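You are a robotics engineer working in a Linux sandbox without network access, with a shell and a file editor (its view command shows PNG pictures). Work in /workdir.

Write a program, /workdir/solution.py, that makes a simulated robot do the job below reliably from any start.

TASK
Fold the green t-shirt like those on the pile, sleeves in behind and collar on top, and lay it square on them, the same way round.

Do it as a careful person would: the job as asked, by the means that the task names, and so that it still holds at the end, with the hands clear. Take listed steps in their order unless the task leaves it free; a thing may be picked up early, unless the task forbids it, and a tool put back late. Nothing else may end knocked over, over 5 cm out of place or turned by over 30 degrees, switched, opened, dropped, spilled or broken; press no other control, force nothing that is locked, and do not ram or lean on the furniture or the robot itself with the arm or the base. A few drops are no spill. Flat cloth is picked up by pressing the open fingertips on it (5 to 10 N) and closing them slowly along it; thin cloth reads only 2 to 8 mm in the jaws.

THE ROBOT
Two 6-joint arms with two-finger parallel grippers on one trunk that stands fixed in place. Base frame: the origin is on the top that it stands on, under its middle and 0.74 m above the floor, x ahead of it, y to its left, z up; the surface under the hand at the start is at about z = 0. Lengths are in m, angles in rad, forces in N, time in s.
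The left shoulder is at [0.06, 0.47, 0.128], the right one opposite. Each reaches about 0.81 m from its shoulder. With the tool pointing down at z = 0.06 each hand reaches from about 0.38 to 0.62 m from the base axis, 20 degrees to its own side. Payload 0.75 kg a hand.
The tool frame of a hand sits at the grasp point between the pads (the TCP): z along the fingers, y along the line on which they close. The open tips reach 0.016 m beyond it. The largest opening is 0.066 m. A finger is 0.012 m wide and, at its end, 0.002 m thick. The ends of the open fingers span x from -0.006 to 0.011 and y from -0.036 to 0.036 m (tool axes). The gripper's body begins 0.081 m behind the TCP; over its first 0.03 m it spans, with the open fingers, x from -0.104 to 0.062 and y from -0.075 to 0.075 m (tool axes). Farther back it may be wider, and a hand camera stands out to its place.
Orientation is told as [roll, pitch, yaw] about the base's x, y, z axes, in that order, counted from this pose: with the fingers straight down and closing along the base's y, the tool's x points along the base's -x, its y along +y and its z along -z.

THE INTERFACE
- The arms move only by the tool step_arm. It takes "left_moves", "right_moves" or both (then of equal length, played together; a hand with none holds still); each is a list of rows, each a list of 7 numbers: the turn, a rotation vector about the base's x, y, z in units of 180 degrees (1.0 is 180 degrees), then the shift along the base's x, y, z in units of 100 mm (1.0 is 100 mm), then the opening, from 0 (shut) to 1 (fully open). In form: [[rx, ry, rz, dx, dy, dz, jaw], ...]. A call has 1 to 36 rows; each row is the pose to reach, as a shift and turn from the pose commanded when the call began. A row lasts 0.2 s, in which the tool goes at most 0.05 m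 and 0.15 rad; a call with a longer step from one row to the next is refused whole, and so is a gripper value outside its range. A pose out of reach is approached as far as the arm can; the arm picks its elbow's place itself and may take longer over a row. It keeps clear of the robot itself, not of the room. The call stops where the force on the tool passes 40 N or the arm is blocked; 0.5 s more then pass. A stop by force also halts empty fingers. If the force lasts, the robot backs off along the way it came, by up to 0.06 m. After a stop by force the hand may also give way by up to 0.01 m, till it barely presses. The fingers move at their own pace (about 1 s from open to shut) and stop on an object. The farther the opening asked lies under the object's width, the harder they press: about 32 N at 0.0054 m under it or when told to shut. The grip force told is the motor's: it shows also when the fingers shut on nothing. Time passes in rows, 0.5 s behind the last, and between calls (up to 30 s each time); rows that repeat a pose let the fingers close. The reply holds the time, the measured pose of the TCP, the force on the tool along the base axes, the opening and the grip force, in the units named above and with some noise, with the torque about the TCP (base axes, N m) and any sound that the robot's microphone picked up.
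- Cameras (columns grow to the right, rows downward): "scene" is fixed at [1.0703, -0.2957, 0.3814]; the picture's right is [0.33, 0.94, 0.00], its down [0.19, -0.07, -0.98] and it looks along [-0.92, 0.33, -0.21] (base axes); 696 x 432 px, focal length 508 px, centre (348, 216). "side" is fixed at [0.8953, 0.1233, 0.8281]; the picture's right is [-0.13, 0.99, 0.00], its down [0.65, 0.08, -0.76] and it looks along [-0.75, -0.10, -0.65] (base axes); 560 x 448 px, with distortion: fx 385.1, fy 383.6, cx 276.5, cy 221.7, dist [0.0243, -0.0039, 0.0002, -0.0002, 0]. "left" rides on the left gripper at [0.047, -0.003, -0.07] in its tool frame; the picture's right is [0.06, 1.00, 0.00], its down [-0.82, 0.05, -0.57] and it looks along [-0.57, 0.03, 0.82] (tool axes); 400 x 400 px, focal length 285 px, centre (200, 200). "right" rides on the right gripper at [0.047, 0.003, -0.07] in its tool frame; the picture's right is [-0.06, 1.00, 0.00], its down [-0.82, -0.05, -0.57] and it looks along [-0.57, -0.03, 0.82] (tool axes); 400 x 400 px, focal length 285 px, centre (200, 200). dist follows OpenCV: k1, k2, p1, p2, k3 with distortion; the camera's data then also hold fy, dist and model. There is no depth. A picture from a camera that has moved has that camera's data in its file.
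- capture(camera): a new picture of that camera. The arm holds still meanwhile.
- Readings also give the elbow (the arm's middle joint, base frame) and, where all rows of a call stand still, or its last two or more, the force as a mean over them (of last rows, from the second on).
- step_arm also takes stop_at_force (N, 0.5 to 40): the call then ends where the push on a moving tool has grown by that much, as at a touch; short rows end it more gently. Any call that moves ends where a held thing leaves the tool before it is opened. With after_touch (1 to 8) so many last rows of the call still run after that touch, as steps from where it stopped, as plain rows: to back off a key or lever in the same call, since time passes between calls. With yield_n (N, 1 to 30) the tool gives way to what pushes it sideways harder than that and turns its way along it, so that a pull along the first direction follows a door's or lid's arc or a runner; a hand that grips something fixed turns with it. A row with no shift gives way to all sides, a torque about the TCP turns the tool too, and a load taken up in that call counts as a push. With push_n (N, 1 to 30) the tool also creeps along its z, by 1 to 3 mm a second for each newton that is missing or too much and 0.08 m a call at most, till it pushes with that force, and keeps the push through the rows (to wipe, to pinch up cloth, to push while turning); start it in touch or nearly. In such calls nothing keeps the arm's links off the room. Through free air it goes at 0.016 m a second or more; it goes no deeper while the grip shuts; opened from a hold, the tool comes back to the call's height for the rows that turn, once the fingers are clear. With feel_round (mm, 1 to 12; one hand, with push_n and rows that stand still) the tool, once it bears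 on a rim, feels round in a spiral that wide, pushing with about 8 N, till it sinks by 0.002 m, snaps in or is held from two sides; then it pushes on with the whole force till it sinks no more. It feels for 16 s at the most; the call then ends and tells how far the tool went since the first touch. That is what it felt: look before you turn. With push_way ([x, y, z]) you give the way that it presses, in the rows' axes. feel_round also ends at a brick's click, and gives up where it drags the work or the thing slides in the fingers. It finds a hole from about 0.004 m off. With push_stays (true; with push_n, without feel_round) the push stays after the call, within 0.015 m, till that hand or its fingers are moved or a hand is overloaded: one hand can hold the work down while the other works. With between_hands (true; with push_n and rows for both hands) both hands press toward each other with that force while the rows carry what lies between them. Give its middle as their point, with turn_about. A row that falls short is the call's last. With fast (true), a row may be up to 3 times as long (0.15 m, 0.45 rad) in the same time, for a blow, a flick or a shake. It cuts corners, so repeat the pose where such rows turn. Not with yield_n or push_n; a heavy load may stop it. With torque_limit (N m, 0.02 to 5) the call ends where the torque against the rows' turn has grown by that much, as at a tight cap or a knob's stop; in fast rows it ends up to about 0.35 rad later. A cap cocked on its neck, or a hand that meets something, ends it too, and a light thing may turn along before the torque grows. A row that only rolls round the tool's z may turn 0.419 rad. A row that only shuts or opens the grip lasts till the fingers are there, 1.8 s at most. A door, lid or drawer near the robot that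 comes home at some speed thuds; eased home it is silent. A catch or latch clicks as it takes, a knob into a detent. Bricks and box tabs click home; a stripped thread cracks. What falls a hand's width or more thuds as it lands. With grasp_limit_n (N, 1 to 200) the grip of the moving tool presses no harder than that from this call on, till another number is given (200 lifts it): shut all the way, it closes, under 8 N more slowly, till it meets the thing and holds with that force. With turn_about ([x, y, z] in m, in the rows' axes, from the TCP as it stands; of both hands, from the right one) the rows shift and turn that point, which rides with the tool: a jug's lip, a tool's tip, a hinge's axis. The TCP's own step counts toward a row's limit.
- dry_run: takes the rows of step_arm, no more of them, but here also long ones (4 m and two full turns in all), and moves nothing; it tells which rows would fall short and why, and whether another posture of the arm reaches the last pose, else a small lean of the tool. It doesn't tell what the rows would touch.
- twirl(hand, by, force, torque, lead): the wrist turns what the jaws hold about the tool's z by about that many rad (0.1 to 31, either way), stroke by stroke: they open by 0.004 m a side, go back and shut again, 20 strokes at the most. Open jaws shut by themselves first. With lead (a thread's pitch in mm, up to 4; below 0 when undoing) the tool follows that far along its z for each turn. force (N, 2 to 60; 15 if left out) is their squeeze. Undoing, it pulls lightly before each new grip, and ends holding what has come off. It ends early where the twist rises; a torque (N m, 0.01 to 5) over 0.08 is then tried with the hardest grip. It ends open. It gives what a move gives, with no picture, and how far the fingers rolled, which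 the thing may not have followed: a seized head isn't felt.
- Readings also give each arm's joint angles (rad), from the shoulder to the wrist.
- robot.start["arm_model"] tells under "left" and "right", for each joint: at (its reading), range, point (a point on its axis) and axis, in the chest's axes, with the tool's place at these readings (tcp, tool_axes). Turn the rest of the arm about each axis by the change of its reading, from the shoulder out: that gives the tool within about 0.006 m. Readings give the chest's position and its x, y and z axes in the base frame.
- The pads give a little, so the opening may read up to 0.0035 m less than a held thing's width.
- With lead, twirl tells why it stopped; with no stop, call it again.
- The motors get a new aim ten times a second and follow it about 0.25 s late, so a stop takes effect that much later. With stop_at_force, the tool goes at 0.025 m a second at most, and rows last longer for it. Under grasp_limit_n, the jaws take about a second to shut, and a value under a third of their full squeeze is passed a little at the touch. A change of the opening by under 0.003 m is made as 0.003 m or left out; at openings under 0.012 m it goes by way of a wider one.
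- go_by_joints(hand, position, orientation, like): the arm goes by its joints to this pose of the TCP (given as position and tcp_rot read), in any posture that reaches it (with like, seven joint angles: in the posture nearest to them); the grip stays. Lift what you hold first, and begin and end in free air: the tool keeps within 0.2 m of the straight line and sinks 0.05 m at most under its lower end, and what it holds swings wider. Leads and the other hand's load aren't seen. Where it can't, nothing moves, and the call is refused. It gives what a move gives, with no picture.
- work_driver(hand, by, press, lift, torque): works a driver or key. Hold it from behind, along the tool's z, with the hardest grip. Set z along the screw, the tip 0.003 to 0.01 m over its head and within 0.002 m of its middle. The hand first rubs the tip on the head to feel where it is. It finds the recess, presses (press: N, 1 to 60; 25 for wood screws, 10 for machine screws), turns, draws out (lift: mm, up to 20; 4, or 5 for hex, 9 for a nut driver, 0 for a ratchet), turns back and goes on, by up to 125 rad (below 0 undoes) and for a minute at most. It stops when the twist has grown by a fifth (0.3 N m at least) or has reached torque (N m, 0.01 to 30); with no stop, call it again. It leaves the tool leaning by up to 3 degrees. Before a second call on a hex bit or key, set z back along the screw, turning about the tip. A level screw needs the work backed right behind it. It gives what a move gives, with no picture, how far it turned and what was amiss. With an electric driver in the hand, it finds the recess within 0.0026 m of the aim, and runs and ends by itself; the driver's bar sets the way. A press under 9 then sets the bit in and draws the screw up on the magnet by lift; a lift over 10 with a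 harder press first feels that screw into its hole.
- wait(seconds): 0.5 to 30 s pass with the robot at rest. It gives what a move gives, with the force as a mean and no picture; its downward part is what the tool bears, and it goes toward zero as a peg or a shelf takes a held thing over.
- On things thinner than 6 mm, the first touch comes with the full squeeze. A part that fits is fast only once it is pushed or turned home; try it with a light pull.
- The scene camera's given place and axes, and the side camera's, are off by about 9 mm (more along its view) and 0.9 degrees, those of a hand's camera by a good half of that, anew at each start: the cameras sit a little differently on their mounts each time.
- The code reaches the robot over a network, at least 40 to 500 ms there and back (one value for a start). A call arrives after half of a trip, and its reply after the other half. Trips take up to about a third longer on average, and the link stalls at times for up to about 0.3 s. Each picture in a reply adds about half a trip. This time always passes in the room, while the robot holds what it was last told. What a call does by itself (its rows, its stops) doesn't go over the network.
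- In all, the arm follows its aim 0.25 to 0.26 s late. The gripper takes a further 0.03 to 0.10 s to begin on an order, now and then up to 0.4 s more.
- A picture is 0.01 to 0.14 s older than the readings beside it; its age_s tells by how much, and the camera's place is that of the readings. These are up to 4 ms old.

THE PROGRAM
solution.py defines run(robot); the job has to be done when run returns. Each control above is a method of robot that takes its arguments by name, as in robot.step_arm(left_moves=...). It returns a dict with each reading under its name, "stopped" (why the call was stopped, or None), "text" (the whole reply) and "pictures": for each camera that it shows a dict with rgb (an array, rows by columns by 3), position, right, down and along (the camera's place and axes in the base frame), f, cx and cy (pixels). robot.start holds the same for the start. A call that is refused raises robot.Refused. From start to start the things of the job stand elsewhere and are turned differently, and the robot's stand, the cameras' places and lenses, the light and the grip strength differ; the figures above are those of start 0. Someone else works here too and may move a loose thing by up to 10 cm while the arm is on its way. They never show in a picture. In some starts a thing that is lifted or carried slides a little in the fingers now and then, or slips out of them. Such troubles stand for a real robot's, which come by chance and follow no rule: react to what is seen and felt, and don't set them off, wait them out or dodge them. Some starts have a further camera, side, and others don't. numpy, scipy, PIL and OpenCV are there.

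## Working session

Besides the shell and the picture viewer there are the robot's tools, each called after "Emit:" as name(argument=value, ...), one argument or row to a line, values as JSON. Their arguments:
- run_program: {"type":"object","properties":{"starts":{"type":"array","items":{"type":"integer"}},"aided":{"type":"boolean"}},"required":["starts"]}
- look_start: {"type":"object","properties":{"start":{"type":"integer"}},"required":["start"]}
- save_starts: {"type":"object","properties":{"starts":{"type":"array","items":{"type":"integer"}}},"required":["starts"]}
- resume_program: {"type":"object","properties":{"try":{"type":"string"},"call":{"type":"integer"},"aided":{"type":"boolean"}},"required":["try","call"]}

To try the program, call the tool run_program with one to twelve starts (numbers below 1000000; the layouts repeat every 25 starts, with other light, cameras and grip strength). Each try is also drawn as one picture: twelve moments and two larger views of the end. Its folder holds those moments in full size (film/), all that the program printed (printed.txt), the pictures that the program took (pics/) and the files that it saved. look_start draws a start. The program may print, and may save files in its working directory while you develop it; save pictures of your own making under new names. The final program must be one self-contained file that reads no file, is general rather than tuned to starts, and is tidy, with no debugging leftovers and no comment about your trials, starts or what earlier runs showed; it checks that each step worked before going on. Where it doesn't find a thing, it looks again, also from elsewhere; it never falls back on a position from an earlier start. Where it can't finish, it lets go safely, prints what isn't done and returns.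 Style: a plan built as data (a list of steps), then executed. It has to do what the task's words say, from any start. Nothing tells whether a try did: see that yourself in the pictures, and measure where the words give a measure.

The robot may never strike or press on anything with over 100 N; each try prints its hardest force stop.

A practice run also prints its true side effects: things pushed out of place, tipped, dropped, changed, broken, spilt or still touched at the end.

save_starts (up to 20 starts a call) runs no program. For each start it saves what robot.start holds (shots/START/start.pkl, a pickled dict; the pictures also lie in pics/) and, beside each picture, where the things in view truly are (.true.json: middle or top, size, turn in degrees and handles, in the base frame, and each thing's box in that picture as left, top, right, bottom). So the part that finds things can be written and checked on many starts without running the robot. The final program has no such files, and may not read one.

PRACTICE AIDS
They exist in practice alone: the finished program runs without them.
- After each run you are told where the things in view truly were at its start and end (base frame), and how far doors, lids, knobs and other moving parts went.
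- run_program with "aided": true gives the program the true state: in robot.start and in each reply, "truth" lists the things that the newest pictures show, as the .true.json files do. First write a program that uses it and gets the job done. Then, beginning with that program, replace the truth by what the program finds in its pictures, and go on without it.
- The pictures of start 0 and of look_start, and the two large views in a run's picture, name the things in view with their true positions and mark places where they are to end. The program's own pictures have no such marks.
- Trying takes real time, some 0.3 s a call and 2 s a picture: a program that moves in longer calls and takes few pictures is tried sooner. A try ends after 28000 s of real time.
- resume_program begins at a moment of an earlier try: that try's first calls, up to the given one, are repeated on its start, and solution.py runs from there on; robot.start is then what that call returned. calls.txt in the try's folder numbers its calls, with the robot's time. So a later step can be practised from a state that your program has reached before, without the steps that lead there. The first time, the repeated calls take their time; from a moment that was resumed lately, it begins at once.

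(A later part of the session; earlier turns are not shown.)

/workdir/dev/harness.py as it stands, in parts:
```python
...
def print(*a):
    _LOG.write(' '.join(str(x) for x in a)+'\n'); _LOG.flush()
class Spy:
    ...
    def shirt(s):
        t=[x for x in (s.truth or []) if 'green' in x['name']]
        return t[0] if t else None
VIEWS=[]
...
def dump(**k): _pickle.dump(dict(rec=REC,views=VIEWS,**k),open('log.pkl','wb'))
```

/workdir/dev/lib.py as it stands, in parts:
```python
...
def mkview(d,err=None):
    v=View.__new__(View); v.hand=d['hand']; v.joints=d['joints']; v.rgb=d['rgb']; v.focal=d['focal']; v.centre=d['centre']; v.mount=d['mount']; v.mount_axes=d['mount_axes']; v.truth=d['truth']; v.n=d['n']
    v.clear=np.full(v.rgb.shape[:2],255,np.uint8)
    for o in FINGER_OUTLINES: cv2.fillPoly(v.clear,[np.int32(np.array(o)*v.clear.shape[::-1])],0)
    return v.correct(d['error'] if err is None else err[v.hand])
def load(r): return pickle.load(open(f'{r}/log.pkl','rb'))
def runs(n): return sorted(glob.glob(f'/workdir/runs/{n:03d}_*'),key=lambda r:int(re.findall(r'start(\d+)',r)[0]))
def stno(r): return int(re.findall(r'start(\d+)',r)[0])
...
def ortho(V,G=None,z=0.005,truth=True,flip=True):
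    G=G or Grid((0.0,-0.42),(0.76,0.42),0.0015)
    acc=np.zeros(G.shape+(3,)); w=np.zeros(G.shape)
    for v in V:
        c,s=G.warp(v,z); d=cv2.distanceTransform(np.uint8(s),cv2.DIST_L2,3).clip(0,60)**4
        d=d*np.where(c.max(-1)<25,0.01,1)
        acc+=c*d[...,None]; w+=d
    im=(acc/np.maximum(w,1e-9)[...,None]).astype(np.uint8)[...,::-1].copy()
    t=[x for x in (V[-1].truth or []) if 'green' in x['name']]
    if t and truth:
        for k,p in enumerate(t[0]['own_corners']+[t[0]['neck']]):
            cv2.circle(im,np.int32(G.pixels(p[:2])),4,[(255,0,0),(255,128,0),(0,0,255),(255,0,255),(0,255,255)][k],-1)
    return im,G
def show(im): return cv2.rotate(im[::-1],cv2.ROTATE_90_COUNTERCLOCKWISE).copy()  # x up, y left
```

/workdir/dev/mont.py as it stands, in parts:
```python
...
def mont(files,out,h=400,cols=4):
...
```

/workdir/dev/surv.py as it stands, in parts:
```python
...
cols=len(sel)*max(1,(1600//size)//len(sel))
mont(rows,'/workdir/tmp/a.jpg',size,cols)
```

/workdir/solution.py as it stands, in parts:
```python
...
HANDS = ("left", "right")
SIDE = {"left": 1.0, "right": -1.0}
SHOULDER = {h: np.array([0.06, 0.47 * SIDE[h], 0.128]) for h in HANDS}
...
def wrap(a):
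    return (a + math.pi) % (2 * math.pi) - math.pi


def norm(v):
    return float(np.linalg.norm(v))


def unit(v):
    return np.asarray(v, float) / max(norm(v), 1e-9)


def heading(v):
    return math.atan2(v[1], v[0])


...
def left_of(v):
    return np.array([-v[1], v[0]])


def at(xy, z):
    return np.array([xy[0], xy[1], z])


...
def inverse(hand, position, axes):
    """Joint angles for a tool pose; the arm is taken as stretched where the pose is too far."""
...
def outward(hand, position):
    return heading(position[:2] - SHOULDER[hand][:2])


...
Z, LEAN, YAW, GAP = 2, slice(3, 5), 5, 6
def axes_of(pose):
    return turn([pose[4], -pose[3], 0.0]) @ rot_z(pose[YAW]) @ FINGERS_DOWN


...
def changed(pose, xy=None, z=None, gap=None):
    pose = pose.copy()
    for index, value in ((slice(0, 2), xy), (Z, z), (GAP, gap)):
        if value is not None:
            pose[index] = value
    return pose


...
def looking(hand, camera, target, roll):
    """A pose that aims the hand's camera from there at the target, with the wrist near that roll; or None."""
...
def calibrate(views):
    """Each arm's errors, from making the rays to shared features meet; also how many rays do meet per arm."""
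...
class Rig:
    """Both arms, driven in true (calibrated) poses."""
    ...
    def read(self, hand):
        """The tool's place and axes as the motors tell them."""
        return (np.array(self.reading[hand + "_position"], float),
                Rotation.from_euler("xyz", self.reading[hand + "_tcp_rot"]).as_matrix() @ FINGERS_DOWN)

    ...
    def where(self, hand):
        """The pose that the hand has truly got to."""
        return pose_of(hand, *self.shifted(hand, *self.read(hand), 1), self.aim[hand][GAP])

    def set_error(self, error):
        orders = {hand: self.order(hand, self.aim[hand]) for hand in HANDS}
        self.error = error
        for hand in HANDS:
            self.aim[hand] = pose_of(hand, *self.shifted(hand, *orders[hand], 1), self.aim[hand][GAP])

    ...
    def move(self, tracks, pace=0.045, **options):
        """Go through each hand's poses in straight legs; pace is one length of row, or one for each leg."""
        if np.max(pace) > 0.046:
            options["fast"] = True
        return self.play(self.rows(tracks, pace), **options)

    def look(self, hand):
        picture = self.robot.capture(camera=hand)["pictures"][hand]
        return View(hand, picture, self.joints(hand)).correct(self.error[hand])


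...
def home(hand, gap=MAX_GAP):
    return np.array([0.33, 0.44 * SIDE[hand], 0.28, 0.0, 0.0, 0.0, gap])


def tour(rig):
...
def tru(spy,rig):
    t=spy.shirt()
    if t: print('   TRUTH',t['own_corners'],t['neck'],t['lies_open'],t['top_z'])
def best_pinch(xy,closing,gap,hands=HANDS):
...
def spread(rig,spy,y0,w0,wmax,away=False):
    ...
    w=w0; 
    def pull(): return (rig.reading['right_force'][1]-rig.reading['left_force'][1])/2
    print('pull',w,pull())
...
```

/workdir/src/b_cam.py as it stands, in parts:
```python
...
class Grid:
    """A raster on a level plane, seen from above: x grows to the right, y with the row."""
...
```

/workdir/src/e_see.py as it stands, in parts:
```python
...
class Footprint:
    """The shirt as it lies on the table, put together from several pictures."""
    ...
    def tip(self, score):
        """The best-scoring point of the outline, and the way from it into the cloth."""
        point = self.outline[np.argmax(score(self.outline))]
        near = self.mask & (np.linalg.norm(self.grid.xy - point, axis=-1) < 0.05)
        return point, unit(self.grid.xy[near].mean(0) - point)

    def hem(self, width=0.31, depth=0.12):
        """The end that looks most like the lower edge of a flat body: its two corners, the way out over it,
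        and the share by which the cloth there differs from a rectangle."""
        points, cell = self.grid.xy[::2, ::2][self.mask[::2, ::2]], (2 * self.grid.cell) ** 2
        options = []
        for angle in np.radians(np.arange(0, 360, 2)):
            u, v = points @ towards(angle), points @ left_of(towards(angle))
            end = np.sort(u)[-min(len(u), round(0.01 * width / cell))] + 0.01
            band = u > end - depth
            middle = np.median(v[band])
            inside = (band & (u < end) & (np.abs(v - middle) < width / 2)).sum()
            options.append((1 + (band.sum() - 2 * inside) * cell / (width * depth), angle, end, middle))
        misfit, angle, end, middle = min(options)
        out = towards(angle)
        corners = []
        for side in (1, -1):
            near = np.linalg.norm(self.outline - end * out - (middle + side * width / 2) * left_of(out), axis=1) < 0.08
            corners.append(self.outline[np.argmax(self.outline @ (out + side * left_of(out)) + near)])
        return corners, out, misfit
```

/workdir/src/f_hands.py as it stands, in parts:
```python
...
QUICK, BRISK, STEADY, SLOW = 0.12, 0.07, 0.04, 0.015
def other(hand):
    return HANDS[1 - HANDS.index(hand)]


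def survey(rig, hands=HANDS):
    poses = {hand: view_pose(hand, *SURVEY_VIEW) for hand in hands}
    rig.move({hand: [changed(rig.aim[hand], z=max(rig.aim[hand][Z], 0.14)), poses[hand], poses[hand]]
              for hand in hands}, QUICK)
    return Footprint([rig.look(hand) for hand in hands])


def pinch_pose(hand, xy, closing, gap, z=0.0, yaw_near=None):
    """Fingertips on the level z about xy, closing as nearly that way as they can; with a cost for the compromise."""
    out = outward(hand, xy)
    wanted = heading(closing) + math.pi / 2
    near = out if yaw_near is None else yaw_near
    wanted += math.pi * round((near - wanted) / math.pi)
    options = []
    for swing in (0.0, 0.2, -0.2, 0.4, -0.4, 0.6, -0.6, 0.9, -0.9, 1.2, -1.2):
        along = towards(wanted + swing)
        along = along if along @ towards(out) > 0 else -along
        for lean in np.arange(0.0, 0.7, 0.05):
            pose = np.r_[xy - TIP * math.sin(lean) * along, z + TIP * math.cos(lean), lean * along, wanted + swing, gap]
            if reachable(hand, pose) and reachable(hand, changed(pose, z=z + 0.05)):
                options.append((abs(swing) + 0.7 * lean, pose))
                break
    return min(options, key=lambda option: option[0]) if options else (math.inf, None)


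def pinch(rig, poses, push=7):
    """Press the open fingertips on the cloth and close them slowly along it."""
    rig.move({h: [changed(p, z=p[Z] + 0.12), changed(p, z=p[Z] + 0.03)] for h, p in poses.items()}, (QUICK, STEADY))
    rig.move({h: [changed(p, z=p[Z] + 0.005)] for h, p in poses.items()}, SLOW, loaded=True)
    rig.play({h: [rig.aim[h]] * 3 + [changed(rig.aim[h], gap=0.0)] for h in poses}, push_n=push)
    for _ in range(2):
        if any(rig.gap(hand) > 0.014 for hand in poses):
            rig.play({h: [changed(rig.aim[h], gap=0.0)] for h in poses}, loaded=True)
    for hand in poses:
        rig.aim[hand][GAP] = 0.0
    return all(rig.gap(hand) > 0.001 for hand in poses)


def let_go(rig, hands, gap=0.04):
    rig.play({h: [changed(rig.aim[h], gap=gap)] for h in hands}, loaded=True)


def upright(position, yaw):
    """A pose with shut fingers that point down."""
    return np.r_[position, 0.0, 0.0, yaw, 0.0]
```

```bash
cd /workdir && sed -i 's/def hem(self, width=0.31, depth=0.12)/def hem(self, width=0.3, depth=0.12)/' src/e_see.py && python - <<'EOF'
s=open('/workdir/src/f_hands.py').read()
s=s.replace("def pinch_pose(hand, xy, closing, gap, z=0.0, yaw_near=None):","def pinch_pose(hand, xy, closing, gap, z=0.0, yaw_near=None, least=0.0):")
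s=s.replace("np.arange(0.0, 0.7, 0.05)","np.arange(least, 0.8, 0.05)")
s=s.replace("[rig.aim[h]] * 3 + [changed","[rig.aim[h]] * 2 + [changed")
open('/workdir/src/f_hands.py','w').write(s)
EOF
cat > dev/common.py <<'EOF'
def tru(spy):
    t=spy.shirt()
    if t: print('   TRUTH',t['own_corners'],t['neck'],t['lies_open'],t['top_z'])
def best_pinch(xy,closing,gap,hands=HANDS,**k):
    o=[(*pinch_pose(h,xy,closing,gap,**k),h) for h in hands]
    c,p,h=min(o,key=lambda a:a[0]+0.3*norm(xy-SHOULDER[a[2]][:2])); print('pinch',h,xy,c); return h,p
def best_pair(spots,gap,**k):
    o=[]
    for order in (spots,spots[::-1]):
        r={h:pinch_pose(h,xy,d,gap,**k) for h,(xy,d) in zip(HANDS,order)}
        line=order[0][0]-order[1][0]
        o.append((sum(c for c,_ in r.values())+abs(wrap(heading(line)-math.pi/2))+(math.inf if line[1]<-0.05 or norm(line)<0.22 else 0),{h:p for h,(c,p) in r.items()}))
    c,p=min(o,key=lambda a:a[0]); print('pair',c,spots)
    return p if c<math.inf else None
def park(rig,h):
    rig.move({h:[changed(rig.aim[h],z=max(rig.aim[h][Z],0.25)),home(h)]},QUICK)
def hoist_drag(rig,h,zend):
    s=SIDE[h]; a=rig.aim[h]; yaw=a[YAW]
    S=np.array([0.19,-0.04*s]); E=np.array([0.52,0.2*s])
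    top=upright(at(S,0.58),yaw); dip=upright(at(S,0.36),yaw)
    r=rig.move({h:[changed(a,z=0.15),top,dip,top,dip,top,top,upright(at(S+0.4*(E-S),0.5),yaw),upright(at(E,zend),yaw)]},(STEADY,BRISK,QUICK,QUICK,QUICK,QUICK,STEADY,STEADY,STEADY))
    return unit(E-S)
class Pair:
    def __init__(s,rig,y0):
        s.rig=rig; s.y0=y0
        a={h:rig.where(h) for h in HANDS}
        rot=wrap(math.pi/2-heading(a['left'][:2]-a['right'][:2])); s.w=norm(a['left'][:2]-a['right'][:2])
        s.yaw={}
        for h in HANDS:
            out=outward(h,np.array([0.35,0.25*SIDE[h]]))
            s.yaw[h]=float(np.clip(a[h][YAW]+rot,out-2.1,out+2.1))
    def go(s,P,pace,lift=False,**k):
        return s.rig.move({h:([changed(s.rig.aim[h],z=max(s.rig.aim[h][Z],0.08))] if lift else [])+[upright((x,s.y0+SIDE[h]*s.w/2,z),s.yaw[h]) for x,z in P] for h in HANDS},pace,**k)
    def pull(s): return (s.rig.reading['right_force'][1]-s.rig.reading['left_force'][1])/2
    def width(s): return norm(s.rig.where('left')[:3]-s.rig.where('right')[:3])
def spread(rig,spy,y0):
    P=Pair(rig,y0); P.w=min(P.w,0.42)
    if P.go([(0.38,0.5)],(STEADY,BRISK),lift=True): return
    while P.w<0.54 and P.pull()<4.5:
        P.w+=0.025
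        if P.go([(0.38,0.5)],STEADY,loaded=True): return
        print('pull',P.w,P.pull(),P.width(),[rig.gap(h) for h in HANDS])
    P.w=P.width()-0.005
    P.go([(0.5,0.52),(0.38,0.42),(0.5,0.52),(0.38,0.42),(0.62,0.44),(0.62,0.44),(0.46,0.3),(0.32,0.16),(0.22,0.035)],(QUICK,)*4+(BRISK,)*2+(0.045,)*3,loaded=True)
def lay_by_hem(rig,spy,y0,away):
    P=Pair(rig,y0); P.w=0.275
    path=[(0.0,0.48),(0.0,0.48),(0.0,0.48),(0.2,0.34),(0.36,0.18),(0.46,0.03)]
    path=[(0.13+x if away else 0.62-x,z) for x,z in path]
    mid=(rig.aim['left'][0]+rig.aim['right'][0])/2
    if P.go([(np.clip(mid,0.25,0.45),0.47)]+path[:3],(STEADY,BRISK,0.045,0.045,0.045),lift=True): return
    print('pull',P.pull(),P.width()); spy.capture(camera='scene'); tru(spy)
    P.go(path[3:],STEADY,loaded=True)
def drop(rig):
    hs=[h for h in HANDS if rig.gap(h)<0.02]
    if hs: let_go(rig,hs)
def unfold(rig,spy,y0):
    last=None; flat=None; hemlays=0
    for rnd in range(9):
        f=survey(rig); tru(spy); corners,out,misfit=f.hem()
        length=np.ptp(f.outline@out); bee=f.print.sum()*f.grid.cell**2
        print('ROUND',rnd,'area',f.area,'misfit',misfit,'len',length,'bee',bee,'last',last)
        if misfit<0.11:
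            if length>0.39 and bee<0.0005 and hemlays>0: return f
            if hemlays>=3: return None
            ins=[unit(-out-s*left_of(out)) for s in (1,-1)]
            poses=best_pair([(c+0.016*d,d) for c,d in zip(corners,ins)],0.04)
            if poses:
                if pinch(rig,poses):
                    away=(out[0]<0)==(bee>0.0005 or hemlays==0 and FLIP); print('HEMLAY away',away)
                    lay_by_hem(rig,spy,y0,away); hemlays+=1
                drop(rig); last='hem'; continue
        if last=='spread':
            p3,d3=f.tip(lambda o:o[:,0])
            side=np.sign(f.centre[1]-p3[1]+0*y0)
            p,d=f.tip(lambda q:np.linalg.norm(q-p3,axis=1))
            poses=best_pair([(p3+0.018*d3,d3),(p+0.018*d,d)],0.045)
            if poses:
                if pinch(rig,poses): spread(rig,spy,y0)
                drop(rig); continue
        p,d=f.tip(lambda o:np.linalg.norm(o-f.centre,axis=1)-3*np.maximum(0,0.17-o[:,0]))
        h,pose=best_pinch(p+0.02*d,d,0.05)
        park(rig,other(h))
        if not pinch(rig,{h:pose}): drop(rig); continue
        for k in range(3):
            o=other(h); u=hoist_drag(rig,h,0.18); tru(spy)
            rig.move({o:[looking(o,np.array([0.33,0.1*SIDE[o],0.45]),np.array([0.34,-0.04*SIDE[o]]),0.0)]*2},QUICK)
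            f=Footprint([rig.look(o)])
            p,d=f.tip(lambda q:-q@u)
            c,pose=pinch_pose(o,p+0.018*d,d,0.045)
            if pose is not None and (k>0 or rnd>0) and norm(p-rig.aim[h][:2])>0.22:
                if pinch(rig,{o:pose}): spread(rig,spy,y0); last='spread'
                break
            let_go(rig,(h,))
            h,pose=best_pinch(p+0.018*d,d,0.045); park(rig,other(h))
            if not pinch(rig,{h:pose}): break
        drop(rig)
def arc(rig,goals,height,pace=0.03):
    tr={}
    for h,g in goals.items():
        a=rig.aim[h]; tr[h]=[]
        for t,k in ((0.12,0.45),(0.35,0.92),(0.55,1.0),(0.8,0.65),(1.0,0.0)):
            p=a+(g-a)*t; p[Z]+=k*height; p[GAP]=0; tr[h].append(p)
    return rig.move(tr,pace,loaded=True)
def frame(f):
    corners,out,misfit=f.hem(); up=-out; o=(corners[0]+corners[1])/2
    return o,up,left_of(up)
def fold(rig,spy,f):
    o,up,ac=frame(f); U=(f.outline-o)@up; V=(f.outline-o)@ac
    print('frame',o,up,'L',U.max(),'V',V.min(),V.max())
    W=0.093
    for s in (1,-1):
        h='left' if s*ac[1]>0 else 'right'; park(rig,other(h))
        vm=(s*V).max(); end=f.outline[s*V>vm-0.03].mean(0) if vm>0.19 else o+up*(U.max()-0.08)+s*ac*0.15
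        p,d=f.tip(lambda q:-np.linalg.norm(q-end,axis=1))
        c=f.hem()[0][0 if s<0 else 1]
        for xy,d,gap,zz in ((p+0.015*d,d,0.045,0.012),(c+0.02*up-0.012*s*ac,s*ac,0.04,0.008)):
            _,pose=best_pinch(xy,d,gap,(h,))
            if pose is None: print('no reach'); continue
            print(pinch(rig,{h:pose}))
            r=s*(xy-o)@ac-W
            goal=changed(rig.aim[h],xy=xy-2*r*s*ac,z=rig.aim[h][Z]+zz)
            arc(rig,{h:goal},0.7*r+0.01); let_go(rig,(h,),0.03)
            rig.move({h:[changed(rig.aim[h],z=0.12)]},BRISK)
        f2=survey(rig); tru(spy)
    U=(f2.outline-o)@up; V=(f2.outline-o)@ac; mid=(V.max()+V.min())/2; print('strip',V.min(),V.max(),U.min(),U.max())
    poses={}; tops={}
    for s in (1,-1):
        h='left' if s*ac[1]>0 else 'right'; v=mid+s*0.068
        tops[h]=U[np.abs(V-v)<0.01].max()
        poses[h]=best_pinch(o+v*ac+(tops[h]-0.016)*up,up,0.05,(h,),least=0.55)[1]
    print(pinch(rig,poses))
    goals={h:changed(rig.aim[h],xy=rig.aim[h][:2]-(tops[h]-0.035)*up,z=rig.aim[h][Z]+0.015) for h in HANDS}
    arc(rig,goals,0.17,0.04); let_go(rig,HANDS,0.035)
    f3=survey(rig); tru(spy)
    return f3
EOF
cat > dev/e6.py <<'EOF'
FLIP=True
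def run(robot):
    global FLIP
    spy=Spy(robot); rig=Rig(spy); err=None
    FLIP=int(robot.start['right_position'][0]*1e4)%3>0
    try:
        views=tour(rig)
        err,n=calibrate(views); print(n,err); rig.set_error(err)
        pile=[t for v in VIEWS for t in (v['truth'] or []) if 'folded' in t['name']]
        pc=pile[0]['centre'] if pile else (0,0); print('pile',pc)
        y0=0.03*np.sign(pc[1]) if pc[0]>0.5 else 0.0
        f=unfold(rig,spy,y0)
        if f: fold(rig,spy,f)
    finally: dump(error=err)
EOF
cat > dev/mk.sh <<'EOF'
#!/bin/bash
cd /workdir && cat src/[a-f]_*.py dev/harness.py "$@" > solution.py && python -c "import ast;ast.parse(open('solution.py').read())" && python -m pyflakes solution.py 2>/dev/null | grep -v "unused\|redefin" ; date
EOF
chmod +x dev/mk.sh; dev/mk.sh dev/common.py dev/e6.py
python - <<'EOF'
exec(open('/workdir/dev/lib.py').read())
for o in HANDS:
    p=looking(o,np.array([0.33,0.1*SIDE[o],0.45]),np.array([0.34,-0.04*SIDE[o]]),0.0); print(p, inverse(o,p[:3],axes_of(p)))
EOF
```

```text
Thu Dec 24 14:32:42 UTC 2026
[ 0.331  0.074  0.37  -0.468 -0.675  0.632  0.066] [-0.662  0.424  0.701 -0.858  1.831 -1.608]
[ 0.331 -0.074  0.37  -0.468  0.675 -0.632  0.066] [0.662 0.424 0.701 0.858 1.831 1.608]
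```

Emit:
run_program(
  starts=[0,1,2,4,5,6,7,9,11,13,15,22],
  aided=true,
)

```text
start 0: the program ran to its end; ended at 243 s after 126 calls; force stops 0; side effects: none; picture: runs/008_start0/film.png
truly, at the start (base frame, m): green t-shirt middle [0.274, -0.116, 0.029], its own corners (two of the hem, then the upper outer ends) [[0.322, -0.105, 0.001], [0.274, -0.103, 0.001], [0.22, -0.038, 0.002], [0.294, -0.217, 0.005]], the middle of its top edge [0.223, -0.139, 0.002], 22% lying open; folded t-shirt middle [0.307, 0.483, 0.031], turned 91.0 degrees; folded t-shirt middle [0.309, 0.48, 0.01], turned 89.0 degrees
truly, at the end (base frame, m): green t-shirt middle [0.306, 0.023, 0.006], its own corners (two of the hem, then the upper outer ends) [[0.173, -0.159, 0.018], [0.194, 0.148, 0.018], [0.391, 0.147, 0.006], [0.399, -0.133, 0.001]], the middle of its top edge [0.497, 0.052, 0.002], 76% lying open

start 1: the program ran to its end; ended at 244 s after 132 calls; force stops 0; side effects: none; picture: runs/008_start1/film.png
truly, at the start (base frame, m): green t-shirt middle [0.286, -0.086, 0.029], its own corners (two of the hem, then the upper outer ends) [[0.332, -0.066, 0.001], [0.284, -0.074, 0.001], [0.219, -0.019, 0.002], [0.325, -0.181, 0.005]], the middle of its top edge [0.24, -0.118, 0.002], 22% lying open
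truly, at the end (base frame, m): green t-shirt middle [0.238, -0.002, 0.016], its own corners (two of the hem, then the upper outer ends) [[0.19, -0.026, 0.007], [0.197, 0.073, 0.009], [0.228, 0.024, 0.005], [0.197, -0.03, 0.016]], the middle of its top edge [0.178, 0.022, 0.035], 25% lying open

start 2: the program ran to its end; ended at 256 s after 141 calls; force stops 0; side effects: none; picture: runs/008_start2/film.png
truly, at the start (base frame, m): green t-shirt middle [0.357, 0.249, 0.029], its own corners (two of the hem, then the upper outer ends) [[0.307, 0.249, 0.001], [0.354, 0.237, 0.001], [0.391, 0.161, 0.002], [0.36, 0.352, 0.005]], the middle of its top edge [0.412, 0.26, 0.002], 21% lying open; folded t-shirt middle [0.293, -0.383, 0.031], turned -89.0 degrees; folded t-shirt middle [0.291, -0.38, 0.01], turned -91.0 degrees
truly, at the end (base frame, m): green t-shirt middle [0.246, 0.012, 0.016], its own corners (two of the hem, then the upper outer ends) [[0.203, -0.129, 0.03], [0.192, 0.063, 0.01], [0.281, 0.128, 0.033], [0.292, -0.026, 0.023]], the middle of its top edge [0.136, -0.017, 0.005], 30% lying open

start 4: the program ran to its end; ended at 298 s after 144 calls; force stops 0; side effects: none; picture: runs/008_start4/film.png
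truly, at the start (base frame, m): green t-shirt middle [0.434, -0.159, 0.029], its own corners (two of the hem, then the upper outer ends) [[0.481, -0.144, 0.001], [0.433, -0.147, 0.001], [0.374, -0.087, 0.002], [0.464, -0.258, 0.005]], the middle of its top edge [0.385, -0.187, 0.002], 22% lying open
truly, at the end (base frame, m): green t-shirt middle [0.242, 0.006, 0.017], its own corners (two of the hem, then the upper outer ends) [[0.179, -0.06, 0.007], [0.206, 0.132, 0.026], [0.225, 0.054, 0.01], [0.285, -0.029, 0.005]], the middle of its top edge [0.142, 0.01, 0.024], 27% lying open

start 5: the program ran to its end; ended at 220 s after 110 calls; force stops 0; side effects: none; picture: runs/008_start5/film.png
truly, at the start (base frame, m): green t-shirt middle [0.42, -0.117, 0.029], its own corners (two of the hem, then the upper outer ends) [[0.47, -0.114, 0.001], [0.423, -0.104, 0.001], [0.381, -0.03, 0.002], [0.423, -0.22, 0.005]], the middle of its top edge [0.366, -0.13, 0.002], 22% lying open; folded t-shirt middle [0.407, 0.483, 0.031], turned 91.0 degrees; folded t-shirt middle [0.409, 0.48, 0.01], turned 89.0 degrees
truly, at the end (base frame, m): green t-shirt middle [0.225, 0.012, 0.012], its own corners (two of the hem, then the upper outer ends) [[0.164, -0.155, 0.007], [0.17, 0.139, 0.022], [0.135, 0.128, 0.041], [0.383, -0.132, 0.001]], the middle of its top edge [0.307, 0.098, 0.004], 47% lying open

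start 6: the program ran to its end; ended at 355 s after 183 calls; force stops 1, the hardest at 43 N; side effects: bee shirt is still touched; picture: runs/008_start6/film.png
truly, at the start (base frame, m): green t-shirt middle [0.179, -0.01, 0.029], its own corners (two of the hem, then the upper outer ends) [[0.219, -0.04, 0.001], [0.188, -0.002, 0.001], [0.202, 0.081, 0.002], [0.116, -0.092, 0.005]], the middle of its top edge [0.127, 0.013, 0.002], 22% lying open
truly, at the end (base frame, m): green t-shirt middle [0.395, 0.041, 0.006], its own corners (two of the hem, then the upper outer ends) [[0.6, 0.186, 0.009], [0.604, -0.106, 0.002], [0.319, -0.119, 0.001], [0.316, 0.189, 0.001]], the middle of its top edge [0.208, 0.054, 0.015], 86% lying open; folded t-shirt middle [0.557, 0.404, 0.01], turned 44.0 degrees; folded t-shirt middle [0.559, 0.407, 0.031], turned 46.0 degrees

start 7: the program ran to its end; ended at 263 s after 140 calls; force stops 0; side effects: none; picture: runs/008_start7/film.png
truly, at the start (base frame, m): green t-shirt middle [0.401, 0.183, 0.029], its own corners (two of the hem, then the upper outer ends) [[0.352, 0.193, 0.001], [0.395, 0.171, 0.001], [0.416, 0.089, 0.002], [0.426, 0.283, 0.005]], the middle of its top edge [0.457, 0.182, 0.002], 22% lying open; folded t-shirt middle [0.343, -0.433, 0.031], turned -89.0 degrees; folded t-shirt middle [0.341, -0.43, 0.01], turned -91.0 degrees
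truly, at the end (base frame, m): green t-shirt middle [0.268, 0.006, 0.015], its own corners (two of the hem, then the upper outer ends) [[0.17, -0.069, 0.009], [0.204, 0.026, 0.033], [0.411, 0.035, 0.007], [0.295, 0.013, 0.014]], the middle of its top edge [0.192, -0.028, 0.017], 30% lying open

start 9: the program ran to its end; ended at 392 s after 202 calls; force stops 4, the hardest at 47 N; side effects: bee shirt is still touched; picture: runs/008_start9/film.png
truly, at the start (base frame, m): green t-shirt middle [0.13, -0.055, 0.029], its own corners (two of the hem, then the upper outer ends) [[0.179, -0.063, 0.001], [0.135, -0.043, 0.001], [0.111, 0.038, 0.002], [0.11, -0.156, 0.005]], the middle of its top edge [0.074, -0.056, 0.002], 21% lying open; folded t-shirt middle [0.559, 0.407, 0.031], turned 46.0 degrees; folded t-shirt middle [0.557, 0.404, 0.01], turned 44.0 degrees
truly, at the end (base frame, m): green t-shirt middle [0.264, 0.078, 0.009], its own corners (two of the hem, then the upper outer ends) [[0.354, 0.001, 0.024], [0.189, -0.15, 0.025], [0.438, -0.009, 0.002], [0.273, 0.284, 0.017]], the middle of its top edge [0.315, 0.217, 0.002], 51% lying open; folded t-shirt middle [0.557, 0.404, 0.01], turned 44.0 degrees; folded t-shirt middle [0.559, 0.407, 0.031], turned 46.0 degrees

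start 11: the program ran to its end; ended at 286 s after 145 calls; force stops 0; side effects: none; picture: runs/008_start11/film.png
truly, at the start (base frame, m): green t-shirt middle [0.411, -0.096, 0.029], its own corners (two of the hem, then the upper outer ends) [[0.458, -0.08, 0.001], [0.41, -0.084, 0.001], [0.35, -0.024, 0.002], [0.442, -0.195, 0.005]], the middle of its top edge [0.363, -0.125, 0.002], 21% lying open
truly, at the end (base frame, m): green t-shirt middle [0.248, -0.018, 0.018], its own corners (two of the hem, then the upper outer ends) [[0.171, -0.043, 0.015], [0.192, 0.048, 0.013], [0.219, -0.014, 0.014], [0.318, -0.064, 0.014]], the middle of its top edge [0.18, -0.023, 0.028], 26% lying open

start 13: the program crashed; ended at 325 s after 157 calls; force stops 0; side effects: none; picture: runs/008_start13/film.png
truly, at the start (base frame, m): green t-shirt middle [0.167, 0.055, 0.029], its own corners (two of the hem, then the upper outer ends) [[0.134, 0.018, 0.001], [0.174, 0.044, 0.001], [0.256, 0.022, 0.002], [0.092, 0.126, 0.005]], the middle of its top edge [0.195, 0.103, 0.002], 22% lying open
truly, at the end (base frame, m): green t-shirt middle [0.305, -0.07, 0.006], its own corners (two of the hem, then the upper outer ends) [[0.193, 0.112, 0.021], [0.311, 0.128, 0.009], [0.558, -0.082, 0.002], [0.187, -0.168, 0.011]], the middle of its top edge [0.372, -0.25, 0.002], 75% lying open
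Traceback (most recent call last):
  File "solution.py", line 763, in run
    if f: fold(rig,spy,f)
          ~~~~^^^^^^^^^^^
  File "solution.py", line 746, in fold
    print(pinch(rig,poses))
          ~~~~~^^^^^^^^^^^
  File "solution.py", line 560, in pinch
    rig.move({h: [changed(p, z=p[Z] + 0.12), changed(p, z=p[Z] + 0.03)] for h, p in poses.items()}, (QUICK, STEADY))
                               ~^^^
TypeError: 'NoneType' object is not subscriptable

start 15: the program ran to its end; ended at 254 s after 131 calls; force stops 0; side effects: none; picture: runs/008_start15/film.png
truly, at the start (base frame, m): green t-shirt middle [0.184, 0.008, 0.029], its own corners (two of the hem, then the upper outer ends) [[0.151, -0.03, 0.001], [0.191, -0.002, 0.001], [0.273, -0.023, 0.002], [0.107, 0.078, 0.005]], the middle of its top edge [0.212, 0.057, 0.002], 22% lying open; folded t-shirt middle [0.549, -0.417, 0.031], turned -44.0 degrees
truly, at the end (base frame, m): green t-shirt middle [0.24, -0.03, 0.017], its own corners (two of the hem, then the upper outer ends) [[0.158, -0.07, 0.008], [0.227, 0.095, 0.01], [0.247, 0.033, 0.022], [0.252, -0.101, 0.017]], the middle of its top edge [0.188, -0.017, 0.033], 27% lying open

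start 22: the program ran to its end; ended at 417 s after 196 calls; force stops 1, the hardest at 40 N; side effects: bee shirt is still touched; picture: runs/008_start22/film.png
truly, at the start (base frame, m): green t-shirt middle [0.14, 0.085, 0.029], its own corners (two of the hem, then the upper outer ends) [[0.111, 0.046, 0.001], [0.148, 0.076, 0.001], [0.231, 0.061, 0.002], [0.059, 0.149, 0.005]], the middle of its top edge [0.164, 0.136, 0.002], 22% lying open; folded t-shirt middle [0.549, -0.417, 0.031], turned -44.0 degrees
truly, at the end (base frame, m): green t-shirt middle [0.293, -0.042, 0.007], its own corners (two of the hem, then the upper outer ends) [[0.195, -0.181, 0.009], [0.159, 0.119, 0.014], [0.4, 0.17, 0.001], [0.361, -0.237, 0.002]], the middle of its top edge [0.48, -0.062, 0.002], 75% lying open
```

```bash
cd /workdir && for s in 0 1 2 4 5 6 7 9 11 13 15 22; do echo "== $s"; grep -E "ROUND|HEMLAY|ENDED|False|strip|no reach" runs/008_start$s/log.txt | sed -E 's/([0-9]\.[0-9]{3})[0-9]+/\1/g' | cut -c1-150; done; cat > dev/surv2.py <<'EOF'
exec(open('/workdir/dev/lib.py').read())
# ortho pictures of all two-camera surveys after the tour; args: run size first starts...
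n=int(sys.argv[1]); size=int(sys.argv[2]); first=int(sys.argv[3]); only=[int(a) for a in sys.argv[4:]]
rows=[]
for r in runs(n):
    if only and stno(r) not in only: continue
    d=load(r); V=[mkview(v) for v in d['views'][d.get('skip',28):]]
    groups=[]
    for v in V:
        if groups and v.n-groups[-1][-1].n<=1: groups[-1].append(v)
        else: groups.append([v])
    groups=[g for g in groups if len(g)==2]
    for g in groups[first:]:
        im,G=ortho(g,Grid((0.04,-0.33),(0.70,0.33),0.0015)); im=show(im); cv2.putText(im,f'{stno(r)}:{g[0].n}',(5,30),0,1.1,(0,0,255),2); rows.append(im)
mont(rows,'/workdir/tmp/a.jpg',size,1620//size)
EOF
python dev/surv2.py 8 270 1 0 1 2 4 5 7
```

```text
== 0
ROUND 0 area 0.029 misfit 0.383 len 0.194 bee 0.001 last None
ROUND 1 area 0.067 misfit 0.138 len 0.303 bee 0.0 last spread
ROUND 2 area 0.103 misfit 0.067 len 0.321 bee 0.0 last spread
HEMLAY away False
ROUND 3 area 0.113 misfit 0.056 len 0.372 bee 0.0 last hem
HEMLAY away False
ROUND 4 area 0.116 misfit 0.061 len 0.376 bee 0.0 last hem
HEMLAY away False
ROUND 5 area 0.115 misfit 0.055 len 0.376 bee 0.0 last hem
== 1
ROUND 0 area 0.029 misfit 0.384 len 0.192 bee 0.001 last None
ROUND 1 area 0.112 misfit 0.054 len 0.386 bee 0.000 last spread
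HEMLAY away False
ROUND 2 area 0.125 misfit 0.055 len 0.391 bee 0.0 last hem
False
strip -0.094 0.102 -0.003 0.385
== 2
ROUND 0 area 0.032 misfit 0.340 len 0.197 bee 9.6e-05 last None
ROUND 1 area 0.032 misfit 0.360 len 0.200 bee 9.2e-05 last None
ROUND 2 area 0.092 misfit 0.168 len 0.326 bee 0.0 last spread
ROUND 3 area 0.079 misfit 0.065 len 0.279 bee 0.0 last spread
HEMLAY away False
ROUND 4 area 0.107 misfit 0.017 len 0.391 bee 0.0 last hem
False
strip -0.143 0.145 0.004 0.383
== 4
ROUND 0 area 0.032 misfit 0.327 len 0.192 bee 0.000 last None
ROUND 1 area 0.098 misfit 0.230 len 0.362 bee 0.0 last spread
ROUND 2 area 0.101 misfit 0.036 len 0.329 bee 6.4e-05 last spread
HEMLAY away False
ROUND 3 area 0.117 misfit 0.044 len 0.394 bee 0.0 last hem
False
strip -0.110 0.140 -0.007 0.385
== 5
ROUND 0 area 0.031 misfit 0.334 len 0.195 bee 3.2e-05 last None
ROUND 1 area 0.069 misfit 0.061 len 0.280 bee 0.0 last spread
HEMLAY away True
ROUND 2 area 0.088 misfit 0.073 len 0.346 bee 0.000 last hem
HEMLAY away True
ROUND 3 area 0.088 misfit 0.084 len 0.328 bee 0.000 last hem
HEMLAY away False
ROUND 4 area 0.066 misfit 0.081 len 0.289 bee 0.0 last hem
== 6
ROUND 0 area 0.029 misfit 0.390 len 0.196 bee 0.000 last None
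ROUND 1 area 0.080 misfit 0.197 len 0.362 bee 0.002 last spread
ROUND 2 area 0.081 misfit 0.044 len 0.282 bee 0.000 last spread
HEMLAY away False
ROUND 3 area 0.122 misfit 0.045 len 0.393 bee 0.003 last hem
HEMLAY away True
      ENDED stopped in row 4 (left hand): the force on the tool passed its limit at 43 N (the readings are from after the stop); the commanded pose is
ROUND 4 area 0.053 misfit 0.211 len 0.304 bee 0.0 last hem
      ENDED left hand out of reach, approached as far as the arm can row 2 (row 2: the arm is stretched; short by 0.01 m and 0.017 rad)
      ENDED right hand out of reach, approached as far as the arm can row 5 (row 5: the arm is stretched; short by 0.008 m and 0.105 rad)
ROUND 5 area 0.066 misfit 0.172 len 0.322 bee 0.0 last spread
      ENDED stopped in row 32 (left hand): the held thing left the tool; the commanded pose is now the measured one None
ROUND 6 area 0.093 misfit 0.135 len 0.408 bee 0.003 last spread
ROUND 7 area 0.071 misfit 0.185 len 0.376 bee 0.002 last spread
ROUND 8 area 0.091 misfit 0.087 len 0.359 bee 0.0 last spread
HEMLAY away True
== 7
ROUND 0 area 0.032 misfit 0.344 len 0.199 bee 0.000 last None
ROUND 1 area 0.111 misfit 0.064 len 0.338 bee 0.0 last spread
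HEMLAY away False
ROUND 2 area 0.122 misfit 0.072 len 0.401 bee 0.0 last hem
False
strip -0.096 0.157 -0.010 0.396
False
== 9
ROUND 0 area 0.028 misfit 0.403 len 0.192 bee 0.001 last None
ROUND 1 area 0.109 misfit 0.049 len 0.360 bee 0.0 last spread
HEMLAY away False
ROUND 2 area 0.121 misfit 0.053 len 0.391 bee 0.003 last hem
HEMLAY away True
      ENDED stopped in row 3 (right hand): the force on the tool passed its limit at 47 N (the readings are from after the stop); the commanded pose i
ROUND 3 area 0.057 misfit 0.166 len 0.331 bee 0.0 last hem
      ENDED stopped in row 5 (right hand): the force on the tool passed its limit at 40 N (the readings are from after the stop); the commanded pose i
      ENDED left hand out of reach, approached as far as the arm can row 5 (row 5: the arm is stretched; short by 0.01 m and 0.122 rad)
ROUND 4 area 0.085 misfit 0.203 len 0.251 bee 0.0 last spread
ROUND 5 area 0.084 misfit 0.286 len 0.304 bee 0.0 last spread
ROUND 6 area 0.060 misfit 0.167 len 0.201 bee 0.0 last spread
ROUND 7 area 0.086 misfit 0.050 len 0.301 bee 0.0 last spread
HEMLAY away True
      ENDED stopped in row 3 (left hand): the force on the tool passed its limit at 40 N (the readings are from after the stop); the commanded pose is
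ROUND 8 area 0.007 misfit 0.896 len 0.126 bee 4e-06 last hem
      ENDED stopped in row 3 (left hand): the force on the tool passed its limit at 40 N (the readings are from after the stop); the commanded pose is
      ENDED left hand out of reach, approached as far as the arm can row 6 (row 6: the arm is stretched; short by 0.049 m and 0.209 rad)
== 11
ROUND 0 area 0.031 misfit 0.342 len 0.196 bee 0.000 last None
ROUND 1 area 0.102 misfit 0.214 len 0.356 bee 0.0 last spread
ROUND 2 area 0.089 misfit 0.047 len 0.289 bee 0.0 last spread
HEMLAY away False
ROUND 3 area 0.117 misfit 0.024 len 0.408 bee 0.0 last hem
False
strip -0.105 0.105 -0.013 0.403
== 13
ROUND 0 area 0.029 misfit 0.369 len 0.192 bee 0.000 last None
ROUND 1 area 0.068 misfit 0.196 len 0.383 bee 0.0 last spread
ROUND 2 area 0.080 misfit 0.129 len 0.385 bee 0.0 last spread
ROUND 3 area 0.044 misfit 0.311 len 0.270 bee 0.0 last spread
ROUND 4 area 0.072 misfit 0.107 len 0.290 bee 0.001 last spread
HEMLAY away False
ROUND 5 area 0.123 misfit 0.078 len 0.398 bee 0.0 last hem
no reach
strip -0.140 0.289 -0.004 0.403
== 15
ROUND 0 area 0.030 misfit 0.357 len 0.191 bee 0.0 last None
ROUND 1 area 0.129 misfit 0.048 len 0.403 bee 0.003 last spread
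HEMLAY away False
ROUND 2 area 0.117 misfit 0.048 len 0.394 bee 0.0 last hem
False
strip -0.100 0.144 -0.010 0.384
== 22
ROUND 0 area 0.029 misfit 0.360 len 0.190 bee 0.000 last None
ROUND 1 area 0.069 misfit 0.142 len 0.301 bee 0.0 last spread
ROUND 2 area 0.053 misfit 0.191 len 0.260 bee 0.0 last spread
ROUND 3 area 0.040 misfit 0.336 len 0.267 bee 0.000 last spread
ROUND 4 area 0.064 misfit 0.101 len 0.251 bee 0.0 last spread
HEMLAY away True
      ENDED stopped in row 5 (left hand): the force on the tool passed its limit at 40 N (the readings are from after the stop); the commanded pose is
ROUND 5 area 0.015 misfit 0.682 len 0.144 bee 0.0 last hem
      ENDED right hand out of reach, approached as far as the arm can row 11 (row 11: joint 5 at its end (1 is at the shoulder); short by 0.008 m and 
ROUND 6 area 0.056 misfit 0.298 len 0.354 bee 0.0 last spread
ROUND 7 area 0.086 misfit 0.082 len 0.267 bee 0.0 last spread
HEMLAY away True
ROUND 8 area 0.123 misfit 0.072 len 0.403 bee 0.003 last hem
HEMLAY away False
```

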